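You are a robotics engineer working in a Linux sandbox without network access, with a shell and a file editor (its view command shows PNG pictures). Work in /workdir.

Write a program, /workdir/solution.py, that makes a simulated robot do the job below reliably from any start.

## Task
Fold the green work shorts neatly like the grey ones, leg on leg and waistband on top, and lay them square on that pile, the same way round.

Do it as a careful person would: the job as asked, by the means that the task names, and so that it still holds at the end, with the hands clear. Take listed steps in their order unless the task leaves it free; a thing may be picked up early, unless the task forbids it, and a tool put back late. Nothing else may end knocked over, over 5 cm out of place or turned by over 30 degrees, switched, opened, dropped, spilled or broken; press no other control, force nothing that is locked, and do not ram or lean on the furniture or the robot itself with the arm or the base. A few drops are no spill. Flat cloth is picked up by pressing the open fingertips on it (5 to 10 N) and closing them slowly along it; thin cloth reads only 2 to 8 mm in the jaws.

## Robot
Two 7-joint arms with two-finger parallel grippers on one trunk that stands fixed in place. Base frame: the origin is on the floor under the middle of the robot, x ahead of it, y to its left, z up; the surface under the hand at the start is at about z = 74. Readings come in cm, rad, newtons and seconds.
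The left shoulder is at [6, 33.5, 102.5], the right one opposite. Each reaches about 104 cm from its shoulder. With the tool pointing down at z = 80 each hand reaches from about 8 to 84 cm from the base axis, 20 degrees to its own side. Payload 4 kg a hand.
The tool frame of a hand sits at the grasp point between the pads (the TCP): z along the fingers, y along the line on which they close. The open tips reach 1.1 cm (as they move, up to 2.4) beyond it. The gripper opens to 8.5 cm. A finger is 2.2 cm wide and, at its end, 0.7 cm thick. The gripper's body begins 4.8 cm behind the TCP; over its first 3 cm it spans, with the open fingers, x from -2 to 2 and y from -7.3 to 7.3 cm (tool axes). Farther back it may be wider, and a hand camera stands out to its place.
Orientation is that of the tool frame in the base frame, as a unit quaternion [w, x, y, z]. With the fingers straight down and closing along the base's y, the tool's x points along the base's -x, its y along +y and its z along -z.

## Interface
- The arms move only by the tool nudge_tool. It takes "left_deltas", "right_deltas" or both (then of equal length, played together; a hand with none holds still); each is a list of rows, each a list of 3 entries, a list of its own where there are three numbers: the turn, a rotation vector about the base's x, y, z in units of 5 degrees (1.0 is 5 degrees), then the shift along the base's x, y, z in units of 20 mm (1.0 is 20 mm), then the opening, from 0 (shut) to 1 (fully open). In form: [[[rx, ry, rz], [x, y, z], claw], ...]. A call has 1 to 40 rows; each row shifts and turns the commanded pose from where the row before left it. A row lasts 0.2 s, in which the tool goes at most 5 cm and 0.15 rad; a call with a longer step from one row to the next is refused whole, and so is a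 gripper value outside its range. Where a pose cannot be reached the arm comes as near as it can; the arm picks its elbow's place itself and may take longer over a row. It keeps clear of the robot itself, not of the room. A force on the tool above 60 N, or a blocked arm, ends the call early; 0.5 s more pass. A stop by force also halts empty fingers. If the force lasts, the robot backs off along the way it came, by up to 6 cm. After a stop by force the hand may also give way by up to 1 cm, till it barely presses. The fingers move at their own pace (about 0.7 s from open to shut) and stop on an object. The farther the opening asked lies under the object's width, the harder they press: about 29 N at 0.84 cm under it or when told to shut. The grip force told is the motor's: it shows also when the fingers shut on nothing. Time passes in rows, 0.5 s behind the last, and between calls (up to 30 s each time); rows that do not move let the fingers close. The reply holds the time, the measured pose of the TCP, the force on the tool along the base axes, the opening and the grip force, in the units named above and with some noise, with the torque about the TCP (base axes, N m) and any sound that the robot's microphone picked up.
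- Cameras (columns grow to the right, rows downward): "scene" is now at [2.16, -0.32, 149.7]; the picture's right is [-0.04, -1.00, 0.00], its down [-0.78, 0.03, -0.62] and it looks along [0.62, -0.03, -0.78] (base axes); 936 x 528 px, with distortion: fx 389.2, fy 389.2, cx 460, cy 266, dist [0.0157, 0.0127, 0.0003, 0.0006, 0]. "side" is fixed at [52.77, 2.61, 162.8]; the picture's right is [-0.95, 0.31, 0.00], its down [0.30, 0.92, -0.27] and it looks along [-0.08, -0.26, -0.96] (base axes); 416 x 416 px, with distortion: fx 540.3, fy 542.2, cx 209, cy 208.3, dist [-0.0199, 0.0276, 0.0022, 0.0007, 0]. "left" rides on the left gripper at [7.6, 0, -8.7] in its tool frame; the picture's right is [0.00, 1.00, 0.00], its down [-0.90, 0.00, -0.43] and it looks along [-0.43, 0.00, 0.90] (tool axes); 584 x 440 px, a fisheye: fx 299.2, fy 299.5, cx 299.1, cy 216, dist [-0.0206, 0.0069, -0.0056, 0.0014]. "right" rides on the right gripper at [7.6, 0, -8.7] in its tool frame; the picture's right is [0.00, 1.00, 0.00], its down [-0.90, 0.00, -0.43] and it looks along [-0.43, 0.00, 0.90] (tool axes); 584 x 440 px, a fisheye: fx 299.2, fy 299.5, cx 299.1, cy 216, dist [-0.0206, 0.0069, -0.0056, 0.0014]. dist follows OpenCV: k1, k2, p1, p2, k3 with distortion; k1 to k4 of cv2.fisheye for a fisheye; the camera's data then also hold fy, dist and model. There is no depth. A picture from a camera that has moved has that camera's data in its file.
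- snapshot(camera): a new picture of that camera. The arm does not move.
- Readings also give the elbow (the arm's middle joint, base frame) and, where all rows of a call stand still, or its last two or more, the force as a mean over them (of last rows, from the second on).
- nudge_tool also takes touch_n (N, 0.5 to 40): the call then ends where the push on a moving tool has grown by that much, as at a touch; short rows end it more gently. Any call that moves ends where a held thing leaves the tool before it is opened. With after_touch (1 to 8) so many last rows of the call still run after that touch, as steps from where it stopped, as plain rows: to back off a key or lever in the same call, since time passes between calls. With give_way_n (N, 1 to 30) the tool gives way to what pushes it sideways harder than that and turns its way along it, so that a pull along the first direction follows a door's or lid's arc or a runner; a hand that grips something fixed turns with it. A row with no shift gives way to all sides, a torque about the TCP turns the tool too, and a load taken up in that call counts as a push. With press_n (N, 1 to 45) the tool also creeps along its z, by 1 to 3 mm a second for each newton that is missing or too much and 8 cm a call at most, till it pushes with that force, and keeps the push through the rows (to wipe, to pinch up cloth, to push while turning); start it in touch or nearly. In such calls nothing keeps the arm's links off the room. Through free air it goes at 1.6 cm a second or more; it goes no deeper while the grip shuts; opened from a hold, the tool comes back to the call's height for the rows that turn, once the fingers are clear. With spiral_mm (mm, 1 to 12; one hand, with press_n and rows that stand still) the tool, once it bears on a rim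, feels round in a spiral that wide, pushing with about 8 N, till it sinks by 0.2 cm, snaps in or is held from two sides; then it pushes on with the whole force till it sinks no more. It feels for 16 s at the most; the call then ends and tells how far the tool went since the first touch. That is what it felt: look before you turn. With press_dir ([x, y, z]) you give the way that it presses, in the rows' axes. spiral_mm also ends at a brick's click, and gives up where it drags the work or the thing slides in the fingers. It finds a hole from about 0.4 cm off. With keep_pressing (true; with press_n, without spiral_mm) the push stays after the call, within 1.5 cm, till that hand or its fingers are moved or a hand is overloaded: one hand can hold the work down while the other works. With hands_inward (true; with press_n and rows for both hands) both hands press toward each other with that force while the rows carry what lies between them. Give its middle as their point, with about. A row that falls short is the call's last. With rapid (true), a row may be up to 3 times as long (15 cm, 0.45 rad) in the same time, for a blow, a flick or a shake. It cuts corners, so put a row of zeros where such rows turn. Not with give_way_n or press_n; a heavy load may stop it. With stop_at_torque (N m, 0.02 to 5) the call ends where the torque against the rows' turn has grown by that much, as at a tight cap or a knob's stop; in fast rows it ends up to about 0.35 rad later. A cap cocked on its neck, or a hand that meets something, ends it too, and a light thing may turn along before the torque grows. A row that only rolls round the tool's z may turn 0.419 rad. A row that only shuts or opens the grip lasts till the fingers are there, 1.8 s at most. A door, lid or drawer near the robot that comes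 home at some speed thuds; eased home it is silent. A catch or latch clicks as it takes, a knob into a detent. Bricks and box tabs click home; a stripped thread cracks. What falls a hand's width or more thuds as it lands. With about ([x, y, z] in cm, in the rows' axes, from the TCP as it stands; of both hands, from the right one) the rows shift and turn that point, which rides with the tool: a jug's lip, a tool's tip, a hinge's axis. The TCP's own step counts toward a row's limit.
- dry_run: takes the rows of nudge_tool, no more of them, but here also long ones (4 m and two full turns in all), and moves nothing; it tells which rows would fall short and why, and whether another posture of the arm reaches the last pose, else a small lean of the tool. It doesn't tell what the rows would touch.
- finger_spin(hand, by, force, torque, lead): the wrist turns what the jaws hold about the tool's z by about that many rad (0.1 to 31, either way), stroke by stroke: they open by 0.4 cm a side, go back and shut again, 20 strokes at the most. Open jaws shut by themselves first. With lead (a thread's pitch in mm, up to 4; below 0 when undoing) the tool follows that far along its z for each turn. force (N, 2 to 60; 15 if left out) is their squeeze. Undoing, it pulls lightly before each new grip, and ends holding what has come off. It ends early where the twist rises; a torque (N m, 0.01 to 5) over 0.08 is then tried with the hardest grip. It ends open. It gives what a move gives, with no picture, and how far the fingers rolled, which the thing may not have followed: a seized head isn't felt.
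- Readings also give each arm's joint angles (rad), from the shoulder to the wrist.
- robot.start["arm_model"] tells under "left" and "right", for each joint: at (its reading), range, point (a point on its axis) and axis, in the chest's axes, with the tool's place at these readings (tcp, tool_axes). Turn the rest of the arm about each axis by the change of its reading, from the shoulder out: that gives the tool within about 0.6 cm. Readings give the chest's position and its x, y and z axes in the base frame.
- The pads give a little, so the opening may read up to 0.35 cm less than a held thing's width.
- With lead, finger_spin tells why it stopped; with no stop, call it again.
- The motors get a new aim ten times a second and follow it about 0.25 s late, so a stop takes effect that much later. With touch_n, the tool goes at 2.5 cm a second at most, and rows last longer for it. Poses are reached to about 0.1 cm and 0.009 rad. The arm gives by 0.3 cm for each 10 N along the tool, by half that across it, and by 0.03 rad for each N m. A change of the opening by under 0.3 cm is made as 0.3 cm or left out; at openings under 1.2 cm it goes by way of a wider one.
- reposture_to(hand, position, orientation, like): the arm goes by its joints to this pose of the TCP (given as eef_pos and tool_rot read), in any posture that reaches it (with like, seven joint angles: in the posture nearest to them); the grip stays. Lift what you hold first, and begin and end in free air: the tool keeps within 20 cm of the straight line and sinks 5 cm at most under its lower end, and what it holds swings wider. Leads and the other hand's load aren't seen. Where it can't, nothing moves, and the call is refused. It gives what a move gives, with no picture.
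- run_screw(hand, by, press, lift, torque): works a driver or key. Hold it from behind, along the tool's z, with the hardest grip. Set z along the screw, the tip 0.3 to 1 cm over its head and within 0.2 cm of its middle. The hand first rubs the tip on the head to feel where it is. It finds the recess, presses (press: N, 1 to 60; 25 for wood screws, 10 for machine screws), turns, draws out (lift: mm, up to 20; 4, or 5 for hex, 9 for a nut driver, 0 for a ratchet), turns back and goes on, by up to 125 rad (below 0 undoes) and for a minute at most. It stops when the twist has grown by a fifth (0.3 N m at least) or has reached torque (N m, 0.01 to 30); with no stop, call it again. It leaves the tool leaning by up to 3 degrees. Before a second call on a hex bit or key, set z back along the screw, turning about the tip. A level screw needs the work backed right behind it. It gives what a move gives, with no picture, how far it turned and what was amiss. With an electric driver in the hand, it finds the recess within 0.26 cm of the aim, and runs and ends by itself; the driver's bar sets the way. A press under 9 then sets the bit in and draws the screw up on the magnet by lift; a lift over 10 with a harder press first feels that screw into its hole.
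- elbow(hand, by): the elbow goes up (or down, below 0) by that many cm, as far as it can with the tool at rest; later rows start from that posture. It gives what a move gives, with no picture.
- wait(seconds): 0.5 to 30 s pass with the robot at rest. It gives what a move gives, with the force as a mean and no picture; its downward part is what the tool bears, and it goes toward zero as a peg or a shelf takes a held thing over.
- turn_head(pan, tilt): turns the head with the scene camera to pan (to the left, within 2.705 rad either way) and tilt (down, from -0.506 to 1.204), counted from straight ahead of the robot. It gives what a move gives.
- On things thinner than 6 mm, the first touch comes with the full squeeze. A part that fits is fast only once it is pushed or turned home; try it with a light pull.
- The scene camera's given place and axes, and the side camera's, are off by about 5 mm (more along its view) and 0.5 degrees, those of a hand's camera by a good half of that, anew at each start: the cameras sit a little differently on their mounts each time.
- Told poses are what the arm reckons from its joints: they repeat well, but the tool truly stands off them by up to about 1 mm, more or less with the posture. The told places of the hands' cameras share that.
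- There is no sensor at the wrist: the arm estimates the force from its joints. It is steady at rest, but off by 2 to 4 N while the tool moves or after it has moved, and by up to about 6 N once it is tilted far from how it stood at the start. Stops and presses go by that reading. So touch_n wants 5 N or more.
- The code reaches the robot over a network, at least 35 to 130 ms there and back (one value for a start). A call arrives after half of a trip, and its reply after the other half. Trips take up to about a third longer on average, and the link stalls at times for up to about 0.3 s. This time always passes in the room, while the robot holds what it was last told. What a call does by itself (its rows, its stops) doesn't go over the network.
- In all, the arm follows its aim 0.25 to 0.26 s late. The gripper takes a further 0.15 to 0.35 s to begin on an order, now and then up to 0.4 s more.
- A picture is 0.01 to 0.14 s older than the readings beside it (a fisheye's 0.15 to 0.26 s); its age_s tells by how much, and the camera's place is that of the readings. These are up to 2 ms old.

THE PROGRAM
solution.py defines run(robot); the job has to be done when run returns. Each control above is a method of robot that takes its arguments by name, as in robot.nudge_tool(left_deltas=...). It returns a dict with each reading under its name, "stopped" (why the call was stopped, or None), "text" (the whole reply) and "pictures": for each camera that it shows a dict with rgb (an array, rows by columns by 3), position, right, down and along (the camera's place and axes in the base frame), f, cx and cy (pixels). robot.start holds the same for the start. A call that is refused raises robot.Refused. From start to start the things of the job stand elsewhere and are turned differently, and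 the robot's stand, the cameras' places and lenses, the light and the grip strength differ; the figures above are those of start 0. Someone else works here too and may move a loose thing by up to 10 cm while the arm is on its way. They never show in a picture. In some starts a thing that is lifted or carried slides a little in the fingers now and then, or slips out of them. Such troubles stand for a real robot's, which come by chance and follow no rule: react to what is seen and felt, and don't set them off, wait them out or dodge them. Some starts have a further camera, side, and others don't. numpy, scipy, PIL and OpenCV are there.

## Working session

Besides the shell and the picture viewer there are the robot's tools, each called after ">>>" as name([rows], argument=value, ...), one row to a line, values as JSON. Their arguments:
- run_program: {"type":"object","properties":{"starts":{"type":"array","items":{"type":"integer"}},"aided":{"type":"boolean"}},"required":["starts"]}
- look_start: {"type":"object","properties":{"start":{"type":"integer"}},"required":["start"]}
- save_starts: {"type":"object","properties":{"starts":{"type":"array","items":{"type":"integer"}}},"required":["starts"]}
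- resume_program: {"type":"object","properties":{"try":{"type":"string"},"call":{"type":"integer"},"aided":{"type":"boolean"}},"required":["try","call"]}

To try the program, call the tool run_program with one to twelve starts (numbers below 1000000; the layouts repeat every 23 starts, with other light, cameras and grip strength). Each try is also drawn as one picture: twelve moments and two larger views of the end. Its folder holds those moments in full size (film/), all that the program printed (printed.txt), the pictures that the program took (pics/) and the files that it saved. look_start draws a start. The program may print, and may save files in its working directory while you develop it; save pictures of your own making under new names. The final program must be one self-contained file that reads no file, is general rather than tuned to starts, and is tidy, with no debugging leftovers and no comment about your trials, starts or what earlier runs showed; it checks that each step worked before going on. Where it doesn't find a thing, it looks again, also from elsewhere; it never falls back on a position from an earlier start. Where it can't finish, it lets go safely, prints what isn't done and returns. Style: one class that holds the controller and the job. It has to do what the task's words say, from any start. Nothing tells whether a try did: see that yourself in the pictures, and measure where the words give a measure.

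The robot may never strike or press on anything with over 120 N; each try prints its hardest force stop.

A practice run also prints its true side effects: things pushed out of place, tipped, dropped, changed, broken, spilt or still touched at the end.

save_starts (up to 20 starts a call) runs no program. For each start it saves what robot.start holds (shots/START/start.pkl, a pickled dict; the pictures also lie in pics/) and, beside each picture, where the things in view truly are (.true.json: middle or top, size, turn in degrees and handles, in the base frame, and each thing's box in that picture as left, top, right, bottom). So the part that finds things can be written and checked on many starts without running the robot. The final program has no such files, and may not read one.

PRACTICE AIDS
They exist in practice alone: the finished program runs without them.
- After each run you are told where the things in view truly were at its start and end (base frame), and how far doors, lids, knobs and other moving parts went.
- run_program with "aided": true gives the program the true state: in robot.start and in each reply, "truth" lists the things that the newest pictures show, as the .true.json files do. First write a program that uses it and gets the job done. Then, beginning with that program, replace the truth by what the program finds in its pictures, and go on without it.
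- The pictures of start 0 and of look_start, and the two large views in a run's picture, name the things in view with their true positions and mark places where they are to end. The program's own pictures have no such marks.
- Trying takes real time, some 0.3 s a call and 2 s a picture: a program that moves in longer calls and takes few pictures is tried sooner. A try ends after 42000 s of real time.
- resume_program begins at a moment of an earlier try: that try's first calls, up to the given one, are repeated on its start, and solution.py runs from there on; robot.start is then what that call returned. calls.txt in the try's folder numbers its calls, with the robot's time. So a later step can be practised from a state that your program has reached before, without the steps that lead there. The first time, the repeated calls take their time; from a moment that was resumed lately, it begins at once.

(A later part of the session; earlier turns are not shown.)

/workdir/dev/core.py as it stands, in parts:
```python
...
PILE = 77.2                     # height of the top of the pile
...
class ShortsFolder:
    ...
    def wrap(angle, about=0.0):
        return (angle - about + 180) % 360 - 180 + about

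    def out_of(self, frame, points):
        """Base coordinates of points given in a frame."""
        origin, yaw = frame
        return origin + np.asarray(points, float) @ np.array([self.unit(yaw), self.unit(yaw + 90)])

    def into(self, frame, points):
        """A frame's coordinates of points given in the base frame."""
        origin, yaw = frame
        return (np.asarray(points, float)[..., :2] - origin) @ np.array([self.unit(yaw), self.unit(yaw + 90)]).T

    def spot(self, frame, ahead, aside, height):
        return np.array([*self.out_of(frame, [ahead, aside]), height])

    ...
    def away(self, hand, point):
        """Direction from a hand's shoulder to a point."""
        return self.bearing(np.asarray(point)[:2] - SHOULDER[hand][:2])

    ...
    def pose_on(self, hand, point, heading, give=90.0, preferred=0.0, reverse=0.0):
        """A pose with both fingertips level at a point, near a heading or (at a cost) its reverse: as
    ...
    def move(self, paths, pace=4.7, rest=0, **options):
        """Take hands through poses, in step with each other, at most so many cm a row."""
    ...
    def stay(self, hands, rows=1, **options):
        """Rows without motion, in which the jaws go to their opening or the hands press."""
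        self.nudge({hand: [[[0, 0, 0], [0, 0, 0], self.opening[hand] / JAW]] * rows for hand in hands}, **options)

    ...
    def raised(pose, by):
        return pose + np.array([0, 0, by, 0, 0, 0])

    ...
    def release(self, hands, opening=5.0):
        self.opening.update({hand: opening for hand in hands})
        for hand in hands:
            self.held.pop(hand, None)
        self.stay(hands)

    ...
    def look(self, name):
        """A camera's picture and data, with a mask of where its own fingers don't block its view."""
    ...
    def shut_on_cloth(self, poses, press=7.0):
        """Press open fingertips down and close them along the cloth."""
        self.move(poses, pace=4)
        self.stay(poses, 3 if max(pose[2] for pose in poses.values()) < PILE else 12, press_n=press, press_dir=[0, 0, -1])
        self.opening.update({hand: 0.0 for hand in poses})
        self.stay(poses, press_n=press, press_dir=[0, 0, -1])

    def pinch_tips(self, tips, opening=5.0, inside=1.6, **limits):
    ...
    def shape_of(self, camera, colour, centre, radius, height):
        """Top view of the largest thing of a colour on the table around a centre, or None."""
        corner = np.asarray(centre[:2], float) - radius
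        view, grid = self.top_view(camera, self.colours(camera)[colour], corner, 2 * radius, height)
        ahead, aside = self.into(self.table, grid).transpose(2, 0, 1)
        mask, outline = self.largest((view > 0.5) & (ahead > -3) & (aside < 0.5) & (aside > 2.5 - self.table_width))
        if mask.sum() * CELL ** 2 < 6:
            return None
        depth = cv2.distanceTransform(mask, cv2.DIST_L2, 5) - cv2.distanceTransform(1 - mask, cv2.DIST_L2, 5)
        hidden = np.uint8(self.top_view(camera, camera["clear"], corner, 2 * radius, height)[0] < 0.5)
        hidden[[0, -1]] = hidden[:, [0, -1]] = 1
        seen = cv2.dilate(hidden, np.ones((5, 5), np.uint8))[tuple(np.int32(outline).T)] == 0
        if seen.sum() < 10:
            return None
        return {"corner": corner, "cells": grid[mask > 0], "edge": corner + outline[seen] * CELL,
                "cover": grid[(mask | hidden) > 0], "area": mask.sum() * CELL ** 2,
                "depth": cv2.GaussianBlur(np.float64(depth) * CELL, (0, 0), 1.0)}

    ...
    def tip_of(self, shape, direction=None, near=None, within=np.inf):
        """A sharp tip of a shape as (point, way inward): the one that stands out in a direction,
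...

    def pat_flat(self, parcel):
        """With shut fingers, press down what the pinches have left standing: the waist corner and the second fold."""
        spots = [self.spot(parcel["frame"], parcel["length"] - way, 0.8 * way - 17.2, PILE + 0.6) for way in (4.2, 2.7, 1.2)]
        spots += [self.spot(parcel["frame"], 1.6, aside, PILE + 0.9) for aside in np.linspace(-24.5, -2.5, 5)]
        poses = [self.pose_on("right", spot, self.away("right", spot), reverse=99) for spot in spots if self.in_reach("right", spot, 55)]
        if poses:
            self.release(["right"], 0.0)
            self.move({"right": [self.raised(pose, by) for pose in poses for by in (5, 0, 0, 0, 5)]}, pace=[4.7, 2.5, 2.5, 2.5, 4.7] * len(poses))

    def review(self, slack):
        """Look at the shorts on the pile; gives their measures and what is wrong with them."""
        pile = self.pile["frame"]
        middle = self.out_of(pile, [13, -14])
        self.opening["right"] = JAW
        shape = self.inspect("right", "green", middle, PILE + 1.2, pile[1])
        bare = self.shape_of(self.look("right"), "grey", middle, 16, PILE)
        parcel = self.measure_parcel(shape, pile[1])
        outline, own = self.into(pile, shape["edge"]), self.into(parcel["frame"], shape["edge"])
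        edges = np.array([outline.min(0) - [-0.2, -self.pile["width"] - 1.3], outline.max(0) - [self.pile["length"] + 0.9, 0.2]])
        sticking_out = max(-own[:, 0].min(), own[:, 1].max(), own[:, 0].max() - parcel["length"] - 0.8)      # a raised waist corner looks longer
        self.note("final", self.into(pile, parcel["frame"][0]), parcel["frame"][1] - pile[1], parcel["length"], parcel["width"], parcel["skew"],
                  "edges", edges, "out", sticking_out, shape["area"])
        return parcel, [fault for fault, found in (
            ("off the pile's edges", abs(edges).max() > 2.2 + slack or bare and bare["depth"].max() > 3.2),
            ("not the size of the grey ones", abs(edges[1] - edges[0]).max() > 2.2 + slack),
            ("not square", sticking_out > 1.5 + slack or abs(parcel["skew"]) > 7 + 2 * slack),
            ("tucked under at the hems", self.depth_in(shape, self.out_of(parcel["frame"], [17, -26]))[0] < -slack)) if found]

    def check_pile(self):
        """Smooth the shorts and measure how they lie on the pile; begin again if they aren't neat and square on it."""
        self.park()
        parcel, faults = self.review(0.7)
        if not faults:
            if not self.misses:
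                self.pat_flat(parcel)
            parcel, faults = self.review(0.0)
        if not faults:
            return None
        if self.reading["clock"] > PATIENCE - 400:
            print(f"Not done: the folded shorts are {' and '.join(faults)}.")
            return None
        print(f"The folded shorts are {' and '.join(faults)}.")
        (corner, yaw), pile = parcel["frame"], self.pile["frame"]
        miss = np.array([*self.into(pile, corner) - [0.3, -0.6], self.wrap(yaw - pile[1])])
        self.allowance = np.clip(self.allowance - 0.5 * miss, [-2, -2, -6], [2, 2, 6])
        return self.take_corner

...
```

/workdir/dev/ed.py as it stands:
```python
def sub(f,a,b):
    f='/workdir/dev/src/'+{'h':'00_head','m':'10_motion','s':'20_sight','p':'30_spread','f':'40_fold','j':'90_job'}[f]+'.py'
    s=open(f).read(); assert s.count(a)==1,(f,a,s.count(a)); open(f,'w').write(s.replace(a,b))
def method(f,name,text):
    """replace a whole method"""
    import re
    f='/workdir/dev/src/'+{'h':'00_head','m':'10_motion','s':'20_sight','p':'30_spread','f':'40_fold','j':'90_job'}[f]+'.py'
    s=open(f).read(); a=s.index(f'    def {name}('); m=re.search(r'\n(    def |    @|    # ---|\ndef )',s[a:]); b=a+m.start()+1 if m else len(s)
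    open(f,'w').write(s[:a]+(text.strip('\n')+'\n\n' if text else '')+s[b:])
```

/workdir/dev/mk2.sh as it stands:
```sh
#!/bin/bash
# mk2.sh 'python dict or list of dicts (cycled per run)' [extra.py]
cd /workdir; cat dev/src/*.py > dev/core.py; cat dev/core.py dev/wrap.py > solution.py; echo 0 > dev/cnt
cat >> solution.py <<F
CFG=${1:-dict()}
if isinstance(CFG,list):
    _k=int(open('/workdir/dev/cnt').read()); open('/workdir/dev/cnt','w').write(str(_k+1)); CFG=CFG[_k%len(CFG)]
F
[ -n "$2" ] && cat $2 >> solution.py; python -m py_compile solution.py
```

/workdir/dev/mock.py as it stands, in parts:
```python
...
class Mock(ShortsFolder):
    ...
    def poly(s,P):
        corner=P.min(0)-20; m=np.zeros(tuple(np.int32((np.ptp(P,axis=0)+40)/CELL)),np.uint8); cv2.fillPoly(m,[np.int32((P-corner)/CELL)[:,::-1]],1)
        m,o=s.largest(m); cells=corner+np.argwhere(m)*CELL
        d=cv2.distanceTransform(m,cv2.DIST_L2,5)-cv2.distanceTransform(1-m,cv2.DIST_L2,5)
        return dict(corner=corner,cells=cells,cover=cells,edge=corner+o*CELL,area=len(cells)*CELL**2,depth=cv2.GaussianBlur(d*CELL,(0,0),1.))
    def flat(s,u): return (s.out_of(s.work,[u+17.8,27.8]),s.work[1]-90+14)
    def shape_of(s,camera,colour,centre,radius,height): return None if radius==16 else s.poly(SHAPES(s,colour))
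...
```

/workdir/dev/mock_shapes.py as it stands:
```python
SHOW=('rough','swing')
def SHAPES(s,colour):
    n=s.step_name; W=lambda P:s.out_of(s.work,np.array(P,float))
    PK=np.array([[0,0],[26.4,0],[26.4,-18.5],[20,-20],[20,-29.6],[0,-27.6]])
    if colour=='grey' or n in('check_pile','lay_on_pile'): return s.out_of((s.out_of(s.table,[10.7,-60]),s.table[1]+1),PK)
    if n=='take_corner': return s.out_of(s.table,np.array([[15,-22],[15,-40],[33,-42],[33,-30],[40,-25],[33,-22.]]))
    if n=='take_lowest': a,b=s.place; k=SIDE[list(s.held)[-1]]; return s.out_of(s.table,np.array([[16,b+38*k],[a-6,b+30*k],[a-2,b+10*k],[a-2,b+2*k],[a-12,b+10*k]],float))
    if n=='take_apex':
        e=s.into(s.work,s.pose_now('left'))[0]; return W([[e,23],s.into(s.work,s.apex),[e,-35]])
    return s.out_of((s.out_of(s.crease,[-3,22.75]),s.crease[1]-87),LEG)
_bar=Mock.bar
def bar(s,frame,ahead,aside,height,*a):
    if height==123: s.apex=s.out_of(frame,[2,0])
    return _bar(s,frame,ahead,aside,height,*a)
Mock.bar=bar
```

```bash
cd /workdir; cut -c1-200 runs/087_start215/log.txt; python dev/fin.py '087*'
```

```text
== take_middle at call 112 t=0
   # middle [-60.0, 40.0, 21.0] [0.0, 8.0, 34.5]
  113 t=223/7  r [57.2, -37.7, 81.6] F[-2, -1, 1] g8.05  
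  114 t=224/9   
  115 t=228/16  l [33.5, -39.6, 81.6] F[0, -1, 0] g7.99   NECKl[8.0, -3.0, 124.0]
  116 t=229/22  l [33.6, -39.6, 76.8] F[0, -1, -1] g7.99 r [57.2, -37.7, 76.4] F[1, 1, 2] g8.05   NECKl[8.0, -4.0, 121.0]
  117 t=230/41 P l [33.5, -39.7, 75.9] F[-1, 0, 4] g8.08 r [57.2, -37.7, 75.9] F[1, 0, 3] g8.05   NECKl[8.0, -5.0, 121.0]
  118 t=232/67 P l [33.5, -40.0, 76.8] F[1, 2, 2] g0.85 r [57.6, -38.3, 76.8] F[-2, -1, 6] g2.2 stopped in row 1 (left hand): the held thing left the tool; the commanded pose is now the measured one s
== lay_on_pile at call 118 t=232
   # swing 6 5 34 [5.1, -5.0] [3.5, -28.3]
  119 t=234/108  l [33.5, -40.0, 81.7] F[1, 0, -1] g0.36 r [57.4, -38.2, 81.5] F[0, -1, -3] g0.43   NECKl[8.0, -3.0, 124.0]
  120 t=242/241  l [63.1, -48.6, 105.8] F[-2, -1, -2] g0.36 r [72.2, -70.9, 107.2] F[0, 0, -2] g0.4  
  121 t=243/262   
  122 snap p01 scene [[77.3, -75.6, 88.3], [74.5, -76.4, 90.4], [73.0, -56.7, 80.2], [70.3, -61.8, 81.6]] 106.2
   # parcel 28.0 729.5
  123 t=249/367  l [37.2, -61.7, 81.4] F[1, 1, 2] g0.32 r [33.1, -86.5, 82.6] F[0, 0, -2] g0.4  
  124 t=250/391  l [37.2, -61.6, 81.3] F[1, 2, 1] g2.23  
  125 t=252/434  r [32.4, -92.3, 82.6] F[1, 2, -1] g0.4  
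  126 t=253/463  l [37.2, -61.6, 81.3] F[1, 2, 1] g3.56 r [32.4, -92.4, 82.6] F[1, 0, -2] g3.47  
  127 t=255/471  l [34.5, -53.6, 90.4] F[0, 1, 1] g3.53 r [32.3, -92.3, 96.5] F[-1, -1, -1] g3.47  
== check_pile at call 127 t=255
  128 t=260/481  l [47.3, 4.9, 102.4] F[-1, 1, 0] g3.53 r [34.7, -80.1, 102.3] F[1, -2, 1] g3.47  
  129 t=263/488  r [39.9, -77.1, 106.5] F[-2, -1, -1] g8.51  
  130 snap p02 right [[47.7, -95.9, 78.5], [48.8, -92.1, 77.9], [58.3, -79.9, 78.0], [55.3, -81.8, 78.0]] 82.0
  131 snap p03 right [[47.7, -95.9, 78.5], [48.8, -92.1, 77.9], [58.3, -79.9, 78.0], [55.3, -81.8, 78.0]] 82.0
   # final [-0.6, -0.7] 7.3 25.4 31.1 -6.2 edges [[-0.6, 0.8], [0.2, 2.4]] out 0.8 681.8
[]
  132 snap p04 right [[47.7, -95.9, 78.5], [48.8, -92.1, 77.9], [58.3, -79.9, 78.0], [55.3, -81.8, 78.0]] 82.0
   # tug [27.5, -12.2] 154.5
  133 t=265/494  r [39.9, -77.1, 106.5] F[-1, -1, -1] g0.0  
  134 t=267/508  r [55.9, -77.3, 80.4] F[-1, 1, 1] g0.0  
  135 t=270/591 P r [54.2, -83.3, 80.0] F[3, 4, 7] g0.0  
  136 t=271/612  r [53.6, -83.7, 84.8] F[3, 0, -1] g0.0  
  137 t=273/618  r [39.9, -77.0, 106.6] F[1, 0, -1] g8.51  
  138 snap p05 right [[47.7, -96.0, 78.6], [48.8, -92.1, 77.9], [56.3, -85.9, 78.1], [52.7, -86.0, 77.9]] 81.7
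  139 snap p06 right [[47.7, -96.0, 78.6], [48.8, -92.1, 77.9], [56.3, -85.9, 78.1], [52.7, -86.0, 77.9]] 81.7
   # final [0.5, -1.3] 0.6 25.4 28.7 -2.4 edges [[-0.0, 0.8], [-1.0, -1.0]] out 0.7 662.4
[]
  140 t=275/623  r [40.0, -77.1, 106.4] F[1, -1, -2] g0.0  
  141 t=280/671  r [54.4, -84.4, 85.3] F[1, 1, 0] g0.0  
  142 t=285/714  r [31.6, -84.4, 85.6] F[0, 0, 0] g0.0  
  143 t=292/820  r [33.6, -68.0, 85.6] F[2, 0, -2] g0.0  
  144 t=294/825  r [40.0, -77.0, 106.3] F[0, -3, -1] g8.51  
  145 snap p07 right [[47.7, -96.0, 78.6], [48.8, -92.1, 77.9], [56.5, -85.8, 78.0], [53.0, -85.9, 77.8]] 81.1
  146 snap p08 right [[47.7, -96.0, 78.6], [48.8, -92.1, 77.9], [56.5, -85.8, 78.0], [53.0, -85.9, 77.8]] 81.1
   # final [-0.0, -1.6] 2.6 25.8 28.9 -3.1 edges [[-0.3, 0.7], [-0.5, -0.4]] out 0.6 671.2
[]
  147 t=296/830  l [47.4, 4.9, 102.4] F[1, 0, -1] g5.04 r [40.0, -76.9, 106.4] F[-1, -3, -1] g5.04  
  148 t=298/832  r [34.7, -80.1, 102.4] F[0, 0, 1] g5.04  
END
087_start215/p0 {'top_z': 82.0} pile 26.6 29.5
087_start215/p0 {'top_z': 82.0} pile 26.6 29.5
087_start215/p0 {'top_z': 82.0} pile 26.6 29.5
087_start215/p0 {'top_z': 81.7} pile 26.6 29.5
087_start215/p0 {'top_z': 81.7} pile 26.6 29.5
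087_start215/p0 {'top_z': 81.1} pile 26.6 29.5
087_start215/p0 {'top_z': 81.1} pile 26.6 29.5
```

View /workdir/out/a.png

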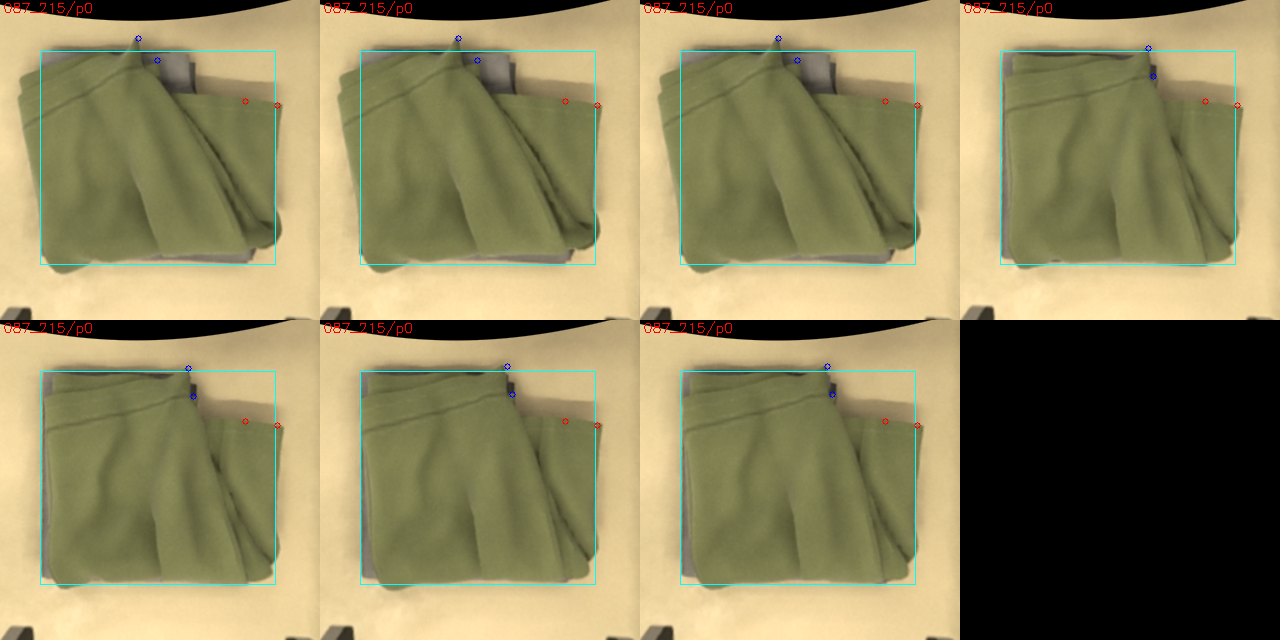

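```bash
cd /workdir/dev; cat > z.py <<'E'
from ed import *
sub('s','return {"corner": corner, "cells"','return {"camera": camera, "corner": corner, "cells"')
sub('f','self.shape_of(self.look("right"), "grey", middle, 16, PILE)','self.shape_of(shape["camera"], "grey", middle, 16, PILE)')
sub('f','return parcel, [fault for','return {**shape, **parcel}, [fault for')
sub('f','gives their measures and what is wrong with them."""','gives their shape and measures, and what is wrong by more than a slack."""')
sub('f','''    def pat_flat(self''','''    def ease_waist(self, parcel):
        """Stroke the waistband to the right by its outer corner, which squares the top half of the shorts."""
        pile = self.pile["frame"]
        tip, _ = self.tip_of(parcel, pile[1] - 10, near=self.out_of(pile, [self.pile["length"], -16]), within=8)
        ahead, aside = self.into(pile, tip)
        start = self.pose_on("right", self.spot(pile, ahead - 2.3, aside + 2.1, PILE + 0.7), self.away("right", tip), reverse=99)
        end = start + np.r_[self.out_of((0, pile[1]), [max(0, self.pile["length"] + 0.6 - ahead), min(0, -18 - aside)]), 0, 0, 0, 0]
        self.release(["right"], 0.0)
        self.move({"right": [self.raised(start, 5), start]}, pace=[4.7, 2.5])
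        self.move({"right": [start] * 3 + [end]}, pace=0.7, press_n=6.0, press_dir=[0, 0, -1])
        self.move({"right": self.raised(end, 5)})

    def pat_flat(self''')
sub('f','''        parcel, faults = self.review(0.7)
        if not faults:
            if not self.misses:
                self.pat_flat(parcel)
            parcel, faults = self.review(0.0)
''','''        pile = self.pile["frame"]
        parcel, faults = self.review(2.0)
        if not faults and not self.misses:
            if self.wrap(parcel["frame"][1] - pile[1]) - parcel["skew"] / 2 > 5.5:
                self.ease_waist(parcel)
                parcel, _ = self.review(2.0)
            self.pat_flat(parcel)
        parcel, faults = self.review(0.0)
''')
sub('f','''        (corner, yaw), pile = parcel["frame"], self.pile["frame"]
''','''        corner, yaw = parcel["frame"]
''')
sub('m','''        self.stay(poses, press_n=press, press_dir=[0, 0, -1])
''','''        for _ in range(2):
            self.stay(poses, press_n=press, press_dir=[0, 0, -1])
            if not self.reading["stopped"]:
                break
''')
E
python z.py; cd ..; grep -h " P .*stopped" runs/0[78]*/log.txt | cut -c1-160 | head; grep -h " P " runs/0[78]*/log.txt | wc -l;  bash dev/mk2.sh "dict(fails=4,until=400)"; python dev/mock.py 0 5 8
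```

```text
  134 t=258/4078 P l [62.5, 15.9, 76.4] F[2, 0, 1] g0.36 r [72.2, -26.3, 76.6] F[0, 2, 4] g0.36 stopped in row 1 (left hand): the held thing left the tool; the 
  118 t=232/67 P l [33.5, -40.0, 76.8] F[1, 2, 2] g0.85 r [57.6, -38.3, 76.8] F[-2, -1, 6] g2.2 stopped in row 1 (left hand): the held thing left the tool; the 
1390Traceback (most recent call last):
  File "/workdir/dev/mock.py", line 69, in <module>
    try: c.run()
         ~~~~~^^
  File "/workdir/dev/core.py", line 1131, in run
    step = self.do(step)
  File "/workdir/dev/mock.py", line 63, in do
    try: return step()
                ~~~~^^
  File "/workdir/dev/core.py", line 1083, in check_pile
    parcel, faults = self.review(2.0)
                     ~~~~~~~~~~~^^^^^
  File "/workdir/dev/core.py", line 1066, in review
    bare = self.shape_of(shape["camera"], "grey", middle, 16, PILE)
                         ~~~~~^^^^^^^^^^
KeyError: 'camera'
```

```bash
cd /workdir; sed -i 's/return dict(corner=corner,/return dict(camera=None,corner=corner,/' dev/mock.py; python dev/mock.py 0 5 8
```

```text
0 t=159 check_pile [4, 25, 40] [0, 5, 0]
5 t=162 check_pile [1, 55, 30] [0, -4, 0] lay_on_pile.gap=12
8 t=165 check_pile [4, 25, 40] [6, 5, 34] take_middle.gap=15 lay_on_pile.gap=15 lay_on_pile.l.bend=10
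```

>>> run_program(starts=[49,52,79,63,64,88,43,136,137,212,8,61], aided=true)

```text
start 49: the program ran to its end; ended at 290 s after 140 calls; force stops 0; side effects: none; picture: runs/088_start49/film.png
truly, at the start (base frame, cm): green shorts middle [58.3, -1.3, 77.3], its own corners (two of the hem, then the upper outer ends) [[53.4, -0.6, 74.1], [54.8, -12.3, 74.1], [65.8, -12.9, 74.4], [67.3, 2.1, 74.3]], the middle of its top edge [60.9, -8.8, 74.1], 19% lying open; notched end middle [47.0, 42.3, 82.5], turned -87.0 degrees; plain end middle [46.7, 47.0, 82.5], turned -87.0 degrees; sample box middle [65.4, 43.7, 82.6], turned -87.0 degrees; folded grey shorts middle [58.1, -47.2, 76.4], turned -86.0 degrees
truly, at the end (base frame, cm): green shorts middle [57.0, -45.7, 78.3], its own corners (two of the hem, then the upper outer ends) [[61.3, -59.5, 78.6], [65.6, -60.7, 79.0], [72.2, -50.2, 77.6], [72.1, -48.7, 77.9]], the middle of its top edge [71.9, -34.4, 79.6], 29% lying open; notched end middle [47.0, 42.3, 82.5], turned -87.0 degrees; plain end middle [46.7, 47.0, 82.5], turned -87.0 degrees; folded grey shorts middle [58.1, -47.2, 76.4], turned -86.0 degrees; folded grey shorts middle [56.3, -48.8, 74.8], turned -88.0 degrees; sample box middle [65.4, 43.7, 82.6], turned -87.0 degrees; plywood back middle [47.2, 65.2, 81.1], turned -87.0 degrees
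The legs don't lie evenly on each other.

start 52: the program ran to its end; ended at 403 s after 216 calls; force stops 0; side effects: ws shorts is still touched; picture: runs/088_start52/film.png
truly, at the start (base frame, cm): green shorts middle [62.7, 0.9, 77.3], its own corners (two of the hem, then the upper outer ends) [[58.1, 2.4, 74.1], [57.4, -9.4, 74.1], [68.1, -11.9, 74.4], [72.2, 2.7, 74.3]], the middle of its top edge [64.1, -6.9, 74.1], 19% lying open; folded grey shorts middle [53.4, -44.6, 76.4], turned -100.0 degrees; folded grey shorts middle [51.2, -45.7, 74.8], turned -103.0 degrees; notched end middle [65.2, 44.8, 82.5], turned -102.0 degrees; plain end middle [66.2, 49.5, 82.5], turned -102.0 degrees; sample box middle [83.4, 41.5, 82.6], turned -102.0 degrees
truly, at the end (base frame, cm): green shorts middle [48.5, 0.0, 75.4], its own corners (two of the hem, then the upper outer ends) [[49.6, -21.2, 75.3], [66.7, -24.8, 75.5], [50.7, 1.0, 74.9], [50.3, 17.1, 74.8]], the middle of its top edge [37.8, 12.4, 73.8], 46% lying open; folded grey shorts middle [53.4, -44.6, 76.4], turned -100.0 degrees; folded grey shorts middle [51.2, -45.7, 74.8], turned -103.0 degrees
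Setback: the cloth is not where it was.
The lower leg doesn't lie flat.
Setback: the cloth is not where it was.
Setback: the cloth is not where it was.

start 79: the program ran to its end; ended at 283 s after 136 calls; force stops 0; side effects: none; picture: runs/088_start79/film.png
truly, at the start (base frame, cm): green shorts middle [55.3, -11.2, 77.3], its own corners (two of the hem, then the upper outer ends) [[50.5, -11.7, 74.1], [54.6, -22.7, 74.1], [65.4, -20.7, 74.4], [63.3, -5.7, 74.3]], the middle of its top edge [59.7, -17.8, 74.1], 18% lying open; notched end middle [43.8, 29.8, 82.5], turned -78.0 degrees; plain end middle [42.8, 34.5, 82.5], turned -78.0 degrees; sample box middle [61.8, 34.1, 82.6], turned -78.0 degrees
truly, at the end (base frame, cm): green shorts middle [67.7, -54.9, 78.2], its own corners (two of the hem, then the upper outer ends) [[79.5, -69.5, 78.0], [76.6, -70.8, 77.3], [82.9, -55.3, 78.8], [80.8, -56.5, 77.9]], the middle of its top edge [77.8, -40.0, 77.7], 30% lying open; notched end middle [43.8, 29.8, 82.5], turned -78.0 degrees; plain end middle [42.8, 34.5, 82.5], turned -78.0 degrees; folded grey shorts middle [68.7, -56.9, 76.4], turned -77.0 degrees; folded grey shorts middle [67.1, -58.7, 74.8], turned -79.0 degrees; sample box middle [61.8, 34.1, 82.6], turned -78.0 degrees; plywood back middle [40.5, 52.5, 81.1], turned -78.0 degrees
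The lower leg doesn't lie flat.

start 63: the program ran to its end; ended at 200 s after 98 calls; force stops 0; side effects: none; picture: runs/088_start63/film.png
truly, at the start (base frame, cm): green shorts middle [52.0, -0.2, 77.3], its own corners (two of the hem, then the upper outer ends) [[47.1, -0.4, 74.1], [50.5, -11.7, 74.1], [61.5, -10.3, 74.4], [60.3, 4.8, 74.3]], the middle of its top edge [55.9, -7.1, 74.1], 19% lying open; folded grey shorts middle [47.3, -47.3, 76.4], turned -98.0 degrees; folded grey shorts middle [45.2, -48.5, 74.8], turned -101.0 degrees; notched end middle [55.9, 42.5, 82.5], turned -99.0 degrees; plain end middle [56.6, 47.2, 82.5], turned -99.0 degrees
truly, at the end (base frame, cm): green shorts middle [46.4, -45.3, 78.2], its own corners (two of the hem, then the upper outer ends) [[51.8, -62.1, 77.8], [49.1, -61.7, 77.3], [60.3, -51.4, 79.3], [59.6, -53.6, 78.1]], the middle of its top edge [62.5, -35.3, 77.5], 30% lying open; notched end middle [55.9, 42.5, 82.5], turned -99.0 degrees; plain end middle [56.6, 47.2, 82.5], turned -99.0 degrees; folded grey shorts middle [47.3, -47.3, 76.4], turned -98.0 degrees; folded grey shorts middle [45.2, -48.5, 74.8], turned -101.0 degrees; sample box middle [74.2, 39.9, 82.6], turned -99.0 degrees

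start 64: the program ran to its end; ended at 210 s after 99 calls; force stops 0; side effects: none; picture: runs/088_start64/film.png
truly, at the start (base frame, cm): green shorts middle [62.0, 29.3, 77.3], its own corners (two of the hem, then the upper outer ends) [[57.5, 27.6, 74.1], [64.2, 18.0, 74.1], [74.2, 22.7, 74.4], [68.4, 36.6, 74.3]], the middle of its top edge [67.9, 24.0, 74.1], 19% lying open; notched end middle [28.4, 57.5, 82.5], turned -55.0 degrees; plain end middle [25.6, 61.4, 82.5], turned -55.0 degrees; sample box middle [43.3, 68.5, 82.6], turned -55.0 degrees
truly, at the end (base frame, cm): green shorts middle [83.7, -11.6, 78.2], its own corners (two of the hem, then the upper outer ends) [[100.6, -20.9, 78.4], [98.1, -23.0, 77.3], [97.9, -6.3, 79.2], [98.2, -7.1, 77.9]], the middle of its top edge [86.9, 6.9, 77.5], 30% lying open; notched end middle [28.4, 57.5, 82.5], turned -55.0 degrees; plain end middle [25.6, 61.4, 82.5], turned -55.0 degrees; folded grey shorts middle [85.4, -12.4, 76.4], turned -54.0 degrees; folded grey shorts middle [84.7, -14.7, 74.8], turned -56.0 degrees; sample box middle [43.3, 68.5, 82.6], turned -55.0 degrees; plywood back middle [16.4, 77.0, 81.1], turned -55.0 degrees

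start 88: the program ran to its end; ended at 404 s after 205 calls; force stops 0; side effects: none; picture: runs/088_start88/film.png
truly, at the start (base frame, cm): green shorts middle [51.5, -25.6, 77.3], its own corners (two of the hem, then the upper outer ends) [[47.5, -22.9, 74.1], [43.6, -34.0, 74.1], [53.2, -39.4, 74.4], [61.2, -26.5, 74.3]], the middle of its top edge [50.7, -33.5, 74.1], 18% lying open; notched end middle [53.6, 15.2, 82.5], turned -104.0 degrees; folded grey shorts middle [38.1, -73.6, 76.4], turned -103.0 degrees; plain end middle [54.8, 19.9, 82.5], turned -104.0 degrees; folded grey shorts middle [35.9, -74.6, 74.8], turned -105.0 degrees; sample box middle [71.7, 11.2, 82.6], turned -104.0 degrees
truly, at the end (base frame, cm): green shorts middle [37.7, -72.5, 78.3], its own corners (two of the hem, then the upper outer ends) [[36.7, -90.1, 77.7], [39.8, -91.5, 78.8], [52.1, -79.3, 77.5], [49.8, -81.5, 78.1]], the middle of its top edge [54.8, -64.8, 79.8], 31% lying open; notched end middle [53.6, 15.2, 82.5], turned -104.0 degrees; plain end middle [54.8, 19.9, 82.5], turned -104.0 degrees; folded grey shorts middle [38.1, -74.3, 76.4], turned -106.0 degrees; folded grey shorts middle [35.9, -74.6, 74.8], turned -105.0 degrees; sample box middle [71.7, 11.2, 82.6], turned -104.0 degrees; plywood back middle [60.6, 37.1, 81.1], turned -104.0 degrees
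Setback: the left hand has no cloth.

start 43: the program ran to its end; ended at 231 s after 99 calls; force stops 0; side effects: none; picture: runs/088_start43/film.png
truly, at the start (base frame, cm): green shorts middle [62.0, -21.0, 77.3], its own corners (two of the hem, then the upper outer ends) [[57.9, -18.4, 74.1], [54.2, -29.6, 74.1], [63.8, -34.8, 74.4], [71.6, -21.8, 74.3]], the middle of its top edge [61.2, -29.0, 74.1], 19% lying open; notched end middle [52.5, 25.3, 82.5], turned -96.0 degrees; sample box middle [71.0, 23.8, 82.6], turned -96.0 degrees; plain end middle [53.0, 30.0, 82.5], turned -96.0 degrees; folded grey shorts middle [49.9, -64.9, 76.4], turned -94.0 degrees; folded grey shorts middle [47.9, -66.2, 74.8], turned -97.0 degrees
truly, at the end (base frame, cm): green shorts middle [49.3, -64.0, 78.2], its own corners (two of the hem, then the upper outer ends) [[54.8, -82.4, 77.3], [51.5, -82.3, 76.9], [63.4, -69.9, 78.9], [61.9, -70.9, 77.9]], the middle of its top edge [64.8, -52.8, 77.7], 31% lying open; notched end middle [52.5, 25.3, 82.5], turned -96.0 degrees; plain end middle [53.0, 30.0, 82.5], turned -96.0 degrees; folded grey shorts middle [49.9, -64.9, 76.4], turned -94.0 degrees; folded grey shorts middle [47.9, -66.2, 74.8], turned -97.0 degrees; sample box middle [71.0, 23.8, 82.6], turned -96.0 degrees; plywood back middle [56.3, 47.9, 81.1], turned -96.0 degrees

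start 136: the program ran to its end; ended at 222 s after 99 calls; force stops 0; side effects: none; picture: runs/088_start136/film.png
truly, at the start (base frame, cm): green shorts middle [59.9, -25.5, 77.3], its own corners (two of the hem, then the upper outer ends) [[55.4, -23.5, 74.1], [53.5, -35.1, 74.1], [63.8, -38.8, 74.4], [69.5, -24.8, 74.3]], the middle of its top edge [60.4, -33.4, 74.1], 19% lying open; notched end middle [56.0, 20.7, 82.5], turned -104.0 degrees; folded grey shorts middle [40.5, -68.2, 76.4], turned -103.0 degrees; plain end middle [57.1, 25.3, 82.5], turned -104.0 degrees; folded grey shorts middle [38.3, -69.1, 74.8], turned -105.0 degrees
truly, at the end (base frame, cm): green shorts middle [39.8, -65.3, 78.2], its own corners (two of the hem, then the upper outer ends) [[45.0, -82.0, 78.6], [42.8, -83.2, 77.6], [53.1, -72.9, 79.8], [52.7, -72.8, 77.9]], the middle of its top edge [56.1, -55.7, 78.9], 30% lying open; notched end middle [56.0, 20.7, 82.5], turned -104.0 degrees; plain end middle [57.1, 25.3, 82.5], turned -104.0 degrees; folded grey shorts middle [40.5, -68.2, 76.4], turned -103.0 degrees; folded grey shorts middle [38.3, -69.1, 74.8], turned -105.0 degrees; sample box middle [74.0, 16.6, 82.6], turned -104.0 degrees; plywood back middle [62.9, 42.6, 81.1], turned -104.0 degrees

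start 137: the program ran to its end; ended at 412 s after 209 calls; force stops 0; side effects: ws shorts is still touched; picture: runs/088_start137/film.png
truly, at the start (base frame, cm): green shorts middle [54.2, -21.9, 77.3], its own corners (two of the hem, then the upper outer ends) [[50.0, -19.4, 74.1], [46.7, -30.7, 74.1], [56.6, -35.5, 74.4], [63.9, -22.2, 74.3]], the middle of its top edge [53.8, -29.8, 74.1], 19% lying open; folded grey shorts middle [48.1, -72.0, 76.4], turned -92.0 degrees; notched end middle [46.3, 18.1, 82.5], turned -93.0 degrees; sample box middle [64.8, 17.6, 82.6], turned -93.0 degrees; folded grey shorts middle [46.2, -73.4, 74.8], turned -94.0 degrees; plain end middle [46.5, 22.9, 82.5], turned -93.0 degrees
truly, at the end (base frame, cm): green shorts middle [40.4, -31.1, 80.5], its own corners (two of the hem, then the upper outer ends) [[71.7, -42.5, 74.6], [38.1, -55.7, 99.3], [25.8, -14.7, 89.5], [46.3, -7.8, 74.3]], the middle of its top edge [35.0, -9.7, 76.7], 55% lying open; folded grey shorts middle [48.1, -72.0, 76.4], turned -92.0 degrees; folded grey shorts middle [46.2, -73.4, 74.8], turned -94.0 degrees; notched end middle [46.3, 18.1, 82.5], turned -93.0 degrees; plain end middle [46.5, 22.9, 82.5], turned -93.0 degrees
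The lower leg doesn't lie flat.
The lower leg doesn't lie flat.
The lower leg doesn't lie flat.

start 212: the program ran to its end; ended at 288 s after 143 calls; force stops 0; side effects: none; picture: runs/088_start212/film.png
truly, at the start (base frame, cm): green shorts middle [62.2, 38.5, 77.3], its own corners (two of the hem, then the upper outer ends) [[57.3, 37.9, 74.1], [61.6, 26.9, 74.1], [72.4, 29.1, 74.4], [70.1, 44.1, 74.3]], the middle of its top edge [66.7, 31.9, 74.1], 18% lying open; notched end middle [35.9, 70.8, 82.5], turned -57.0 degrees; plain end middle [33.3, 74.8, 82.5], turned -57.0 degrees; sample box middle [51.3, 81.1, 82.6], turned -57.0 degrees
truly, at the end (base frame, cm): green shorts middle [87.4, -1.5, 78.2], its own corners (two of the hem, then the upper outer ends) [[102.8, -12.1, 78.6], [104.3, -9.7, 78.8], [100.1, 3.7, 77.7], [101.5, 2.9, 79.1]], the middle of its top edge [90.2, 17.9, 78.8], 31% lying open; notched end middle [35.9, 70.8, 82.5], turned -57.0 degrees; plain end middle [33.3, 74.8, 82.5], turned -57.0 degrees; folded grey shorts middle [89.8, -1.9, 76.4], turned -57.0 degrees; folded grey shorts middle [88.9, -3.9, 74.8], turned -59.0 degrees; sample box middle [51.3, 81.1, 82.6], turned -57.0 degrees; plywood back middle [24.8, 90.9, 81.1], turned -57.0 degrees
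Setback: the left hand has no cloth.

start 8: the program ran to its end; ended at 406 s after 217 calls; force stops 0; side effects: ws shorts is still touched; picture: runs/088_start8/film.png
truly, at the start (base frame, cm): green shorts middle [58.7, -36.0, 77.3], its own corners (two of the hem, then the upper outer ends) [[54.4, -33.7, 74.1], [51.7, -45.2, 74.1], [61.8, -49.5, 74.4], [68.3, -35.9, 74.3]], the middle of its top edge [58.6, -43.9, 74.1], 19% lying open; notched end middle [51.7, 8.8, 82.5], turned -99.0 degrees; plain end middle [52.5, 13.5, 82.5], turned -99.0 degrees; sample box middle [70.0, 6.2, 82.6], turned -99.0 degrees
truly, at the end (base frame, cm): green shorts middle [40.6, -41.3, 80.2], its own corners (two of the hem, then the upper outer ends) [[66.9, -62.0, 74.5], [33.3, -61.2, 98.1], [26.8, -18.6, 90.7], [47.8, -22.0, 74.1]], the middle of its top edge [35.9, -18.8, 76.7], 54% lying open; folded grey shorts middle [43.5, -81.2, 76.4], turned -99.0 degrees; folded grey shorts middle [41.4, -82.2, 74.8], turned -101.0 degrees; notched end middle [51.7, 8.8, 82.5], turned -99.0 degrees; plain end middle [52.5, 13.5, 82.5], turned -99.0 degrees
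Setback: the left hand has no cloth.

start 61: the program ran to its end; ended at 207 s after 98 calls; force stops 0; side effects: none; picture: runs/088_start61/film.png
truly, at the start (base frame, cm): green shorts middle [56.8, 3.1, 77.3], its own corners (two of the hem, then the upper outer ends) [[52.4, 5.3, 74.1], [49.7, -6.1, 74.1], [59.8, -10.5, 74.4], [66.4, 3.2, 74.3]], the middle of its top edge [56.7, -4.9, 74.1], 19% lying open; notched end middle [50.6, 45.4, 82.5], turned -94.0 degrees; plain end middle [50.9, 50.2, 82.5], turned -94.0 degrees; sample box middle [69.1, 44.6, 82.6], turned -94.0 degrees; folded grey shorts middle [51.2, -44.8, 76.4], turned -92.0 degrees
truly, at the end (base frame, cm): green shorts middle [50.4, -43.2, 78.2], its own corners (two of the hem, then the upper outer ends) [[57.2, -60.6, 78.0], [54.6, -60.3, 77.3], [65.3, -48.9, 79.2], [64.1, -49.7, 78.2]], the middle of its top edge [65.9, -31.4, 78.3], 30% lying open; notched end middle [50.6, 45.4, 82.5], turned -94.0 degrees; plain end middle [50.9, 50.2, 82.5], turned -94.0 degrees; folded grey shorts middle [51.2, -44.8, 76.4], turned -92.0 degrees; folded grey shorts middle [49.3, -46.2, 74.8], turned -95.0 degrees; sample box middle [69.1, 44.6, 82.6], turned -94.0 degrees; plywood back middle [53.5, 68.1, 81.1], turned -94.0 degrees
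```

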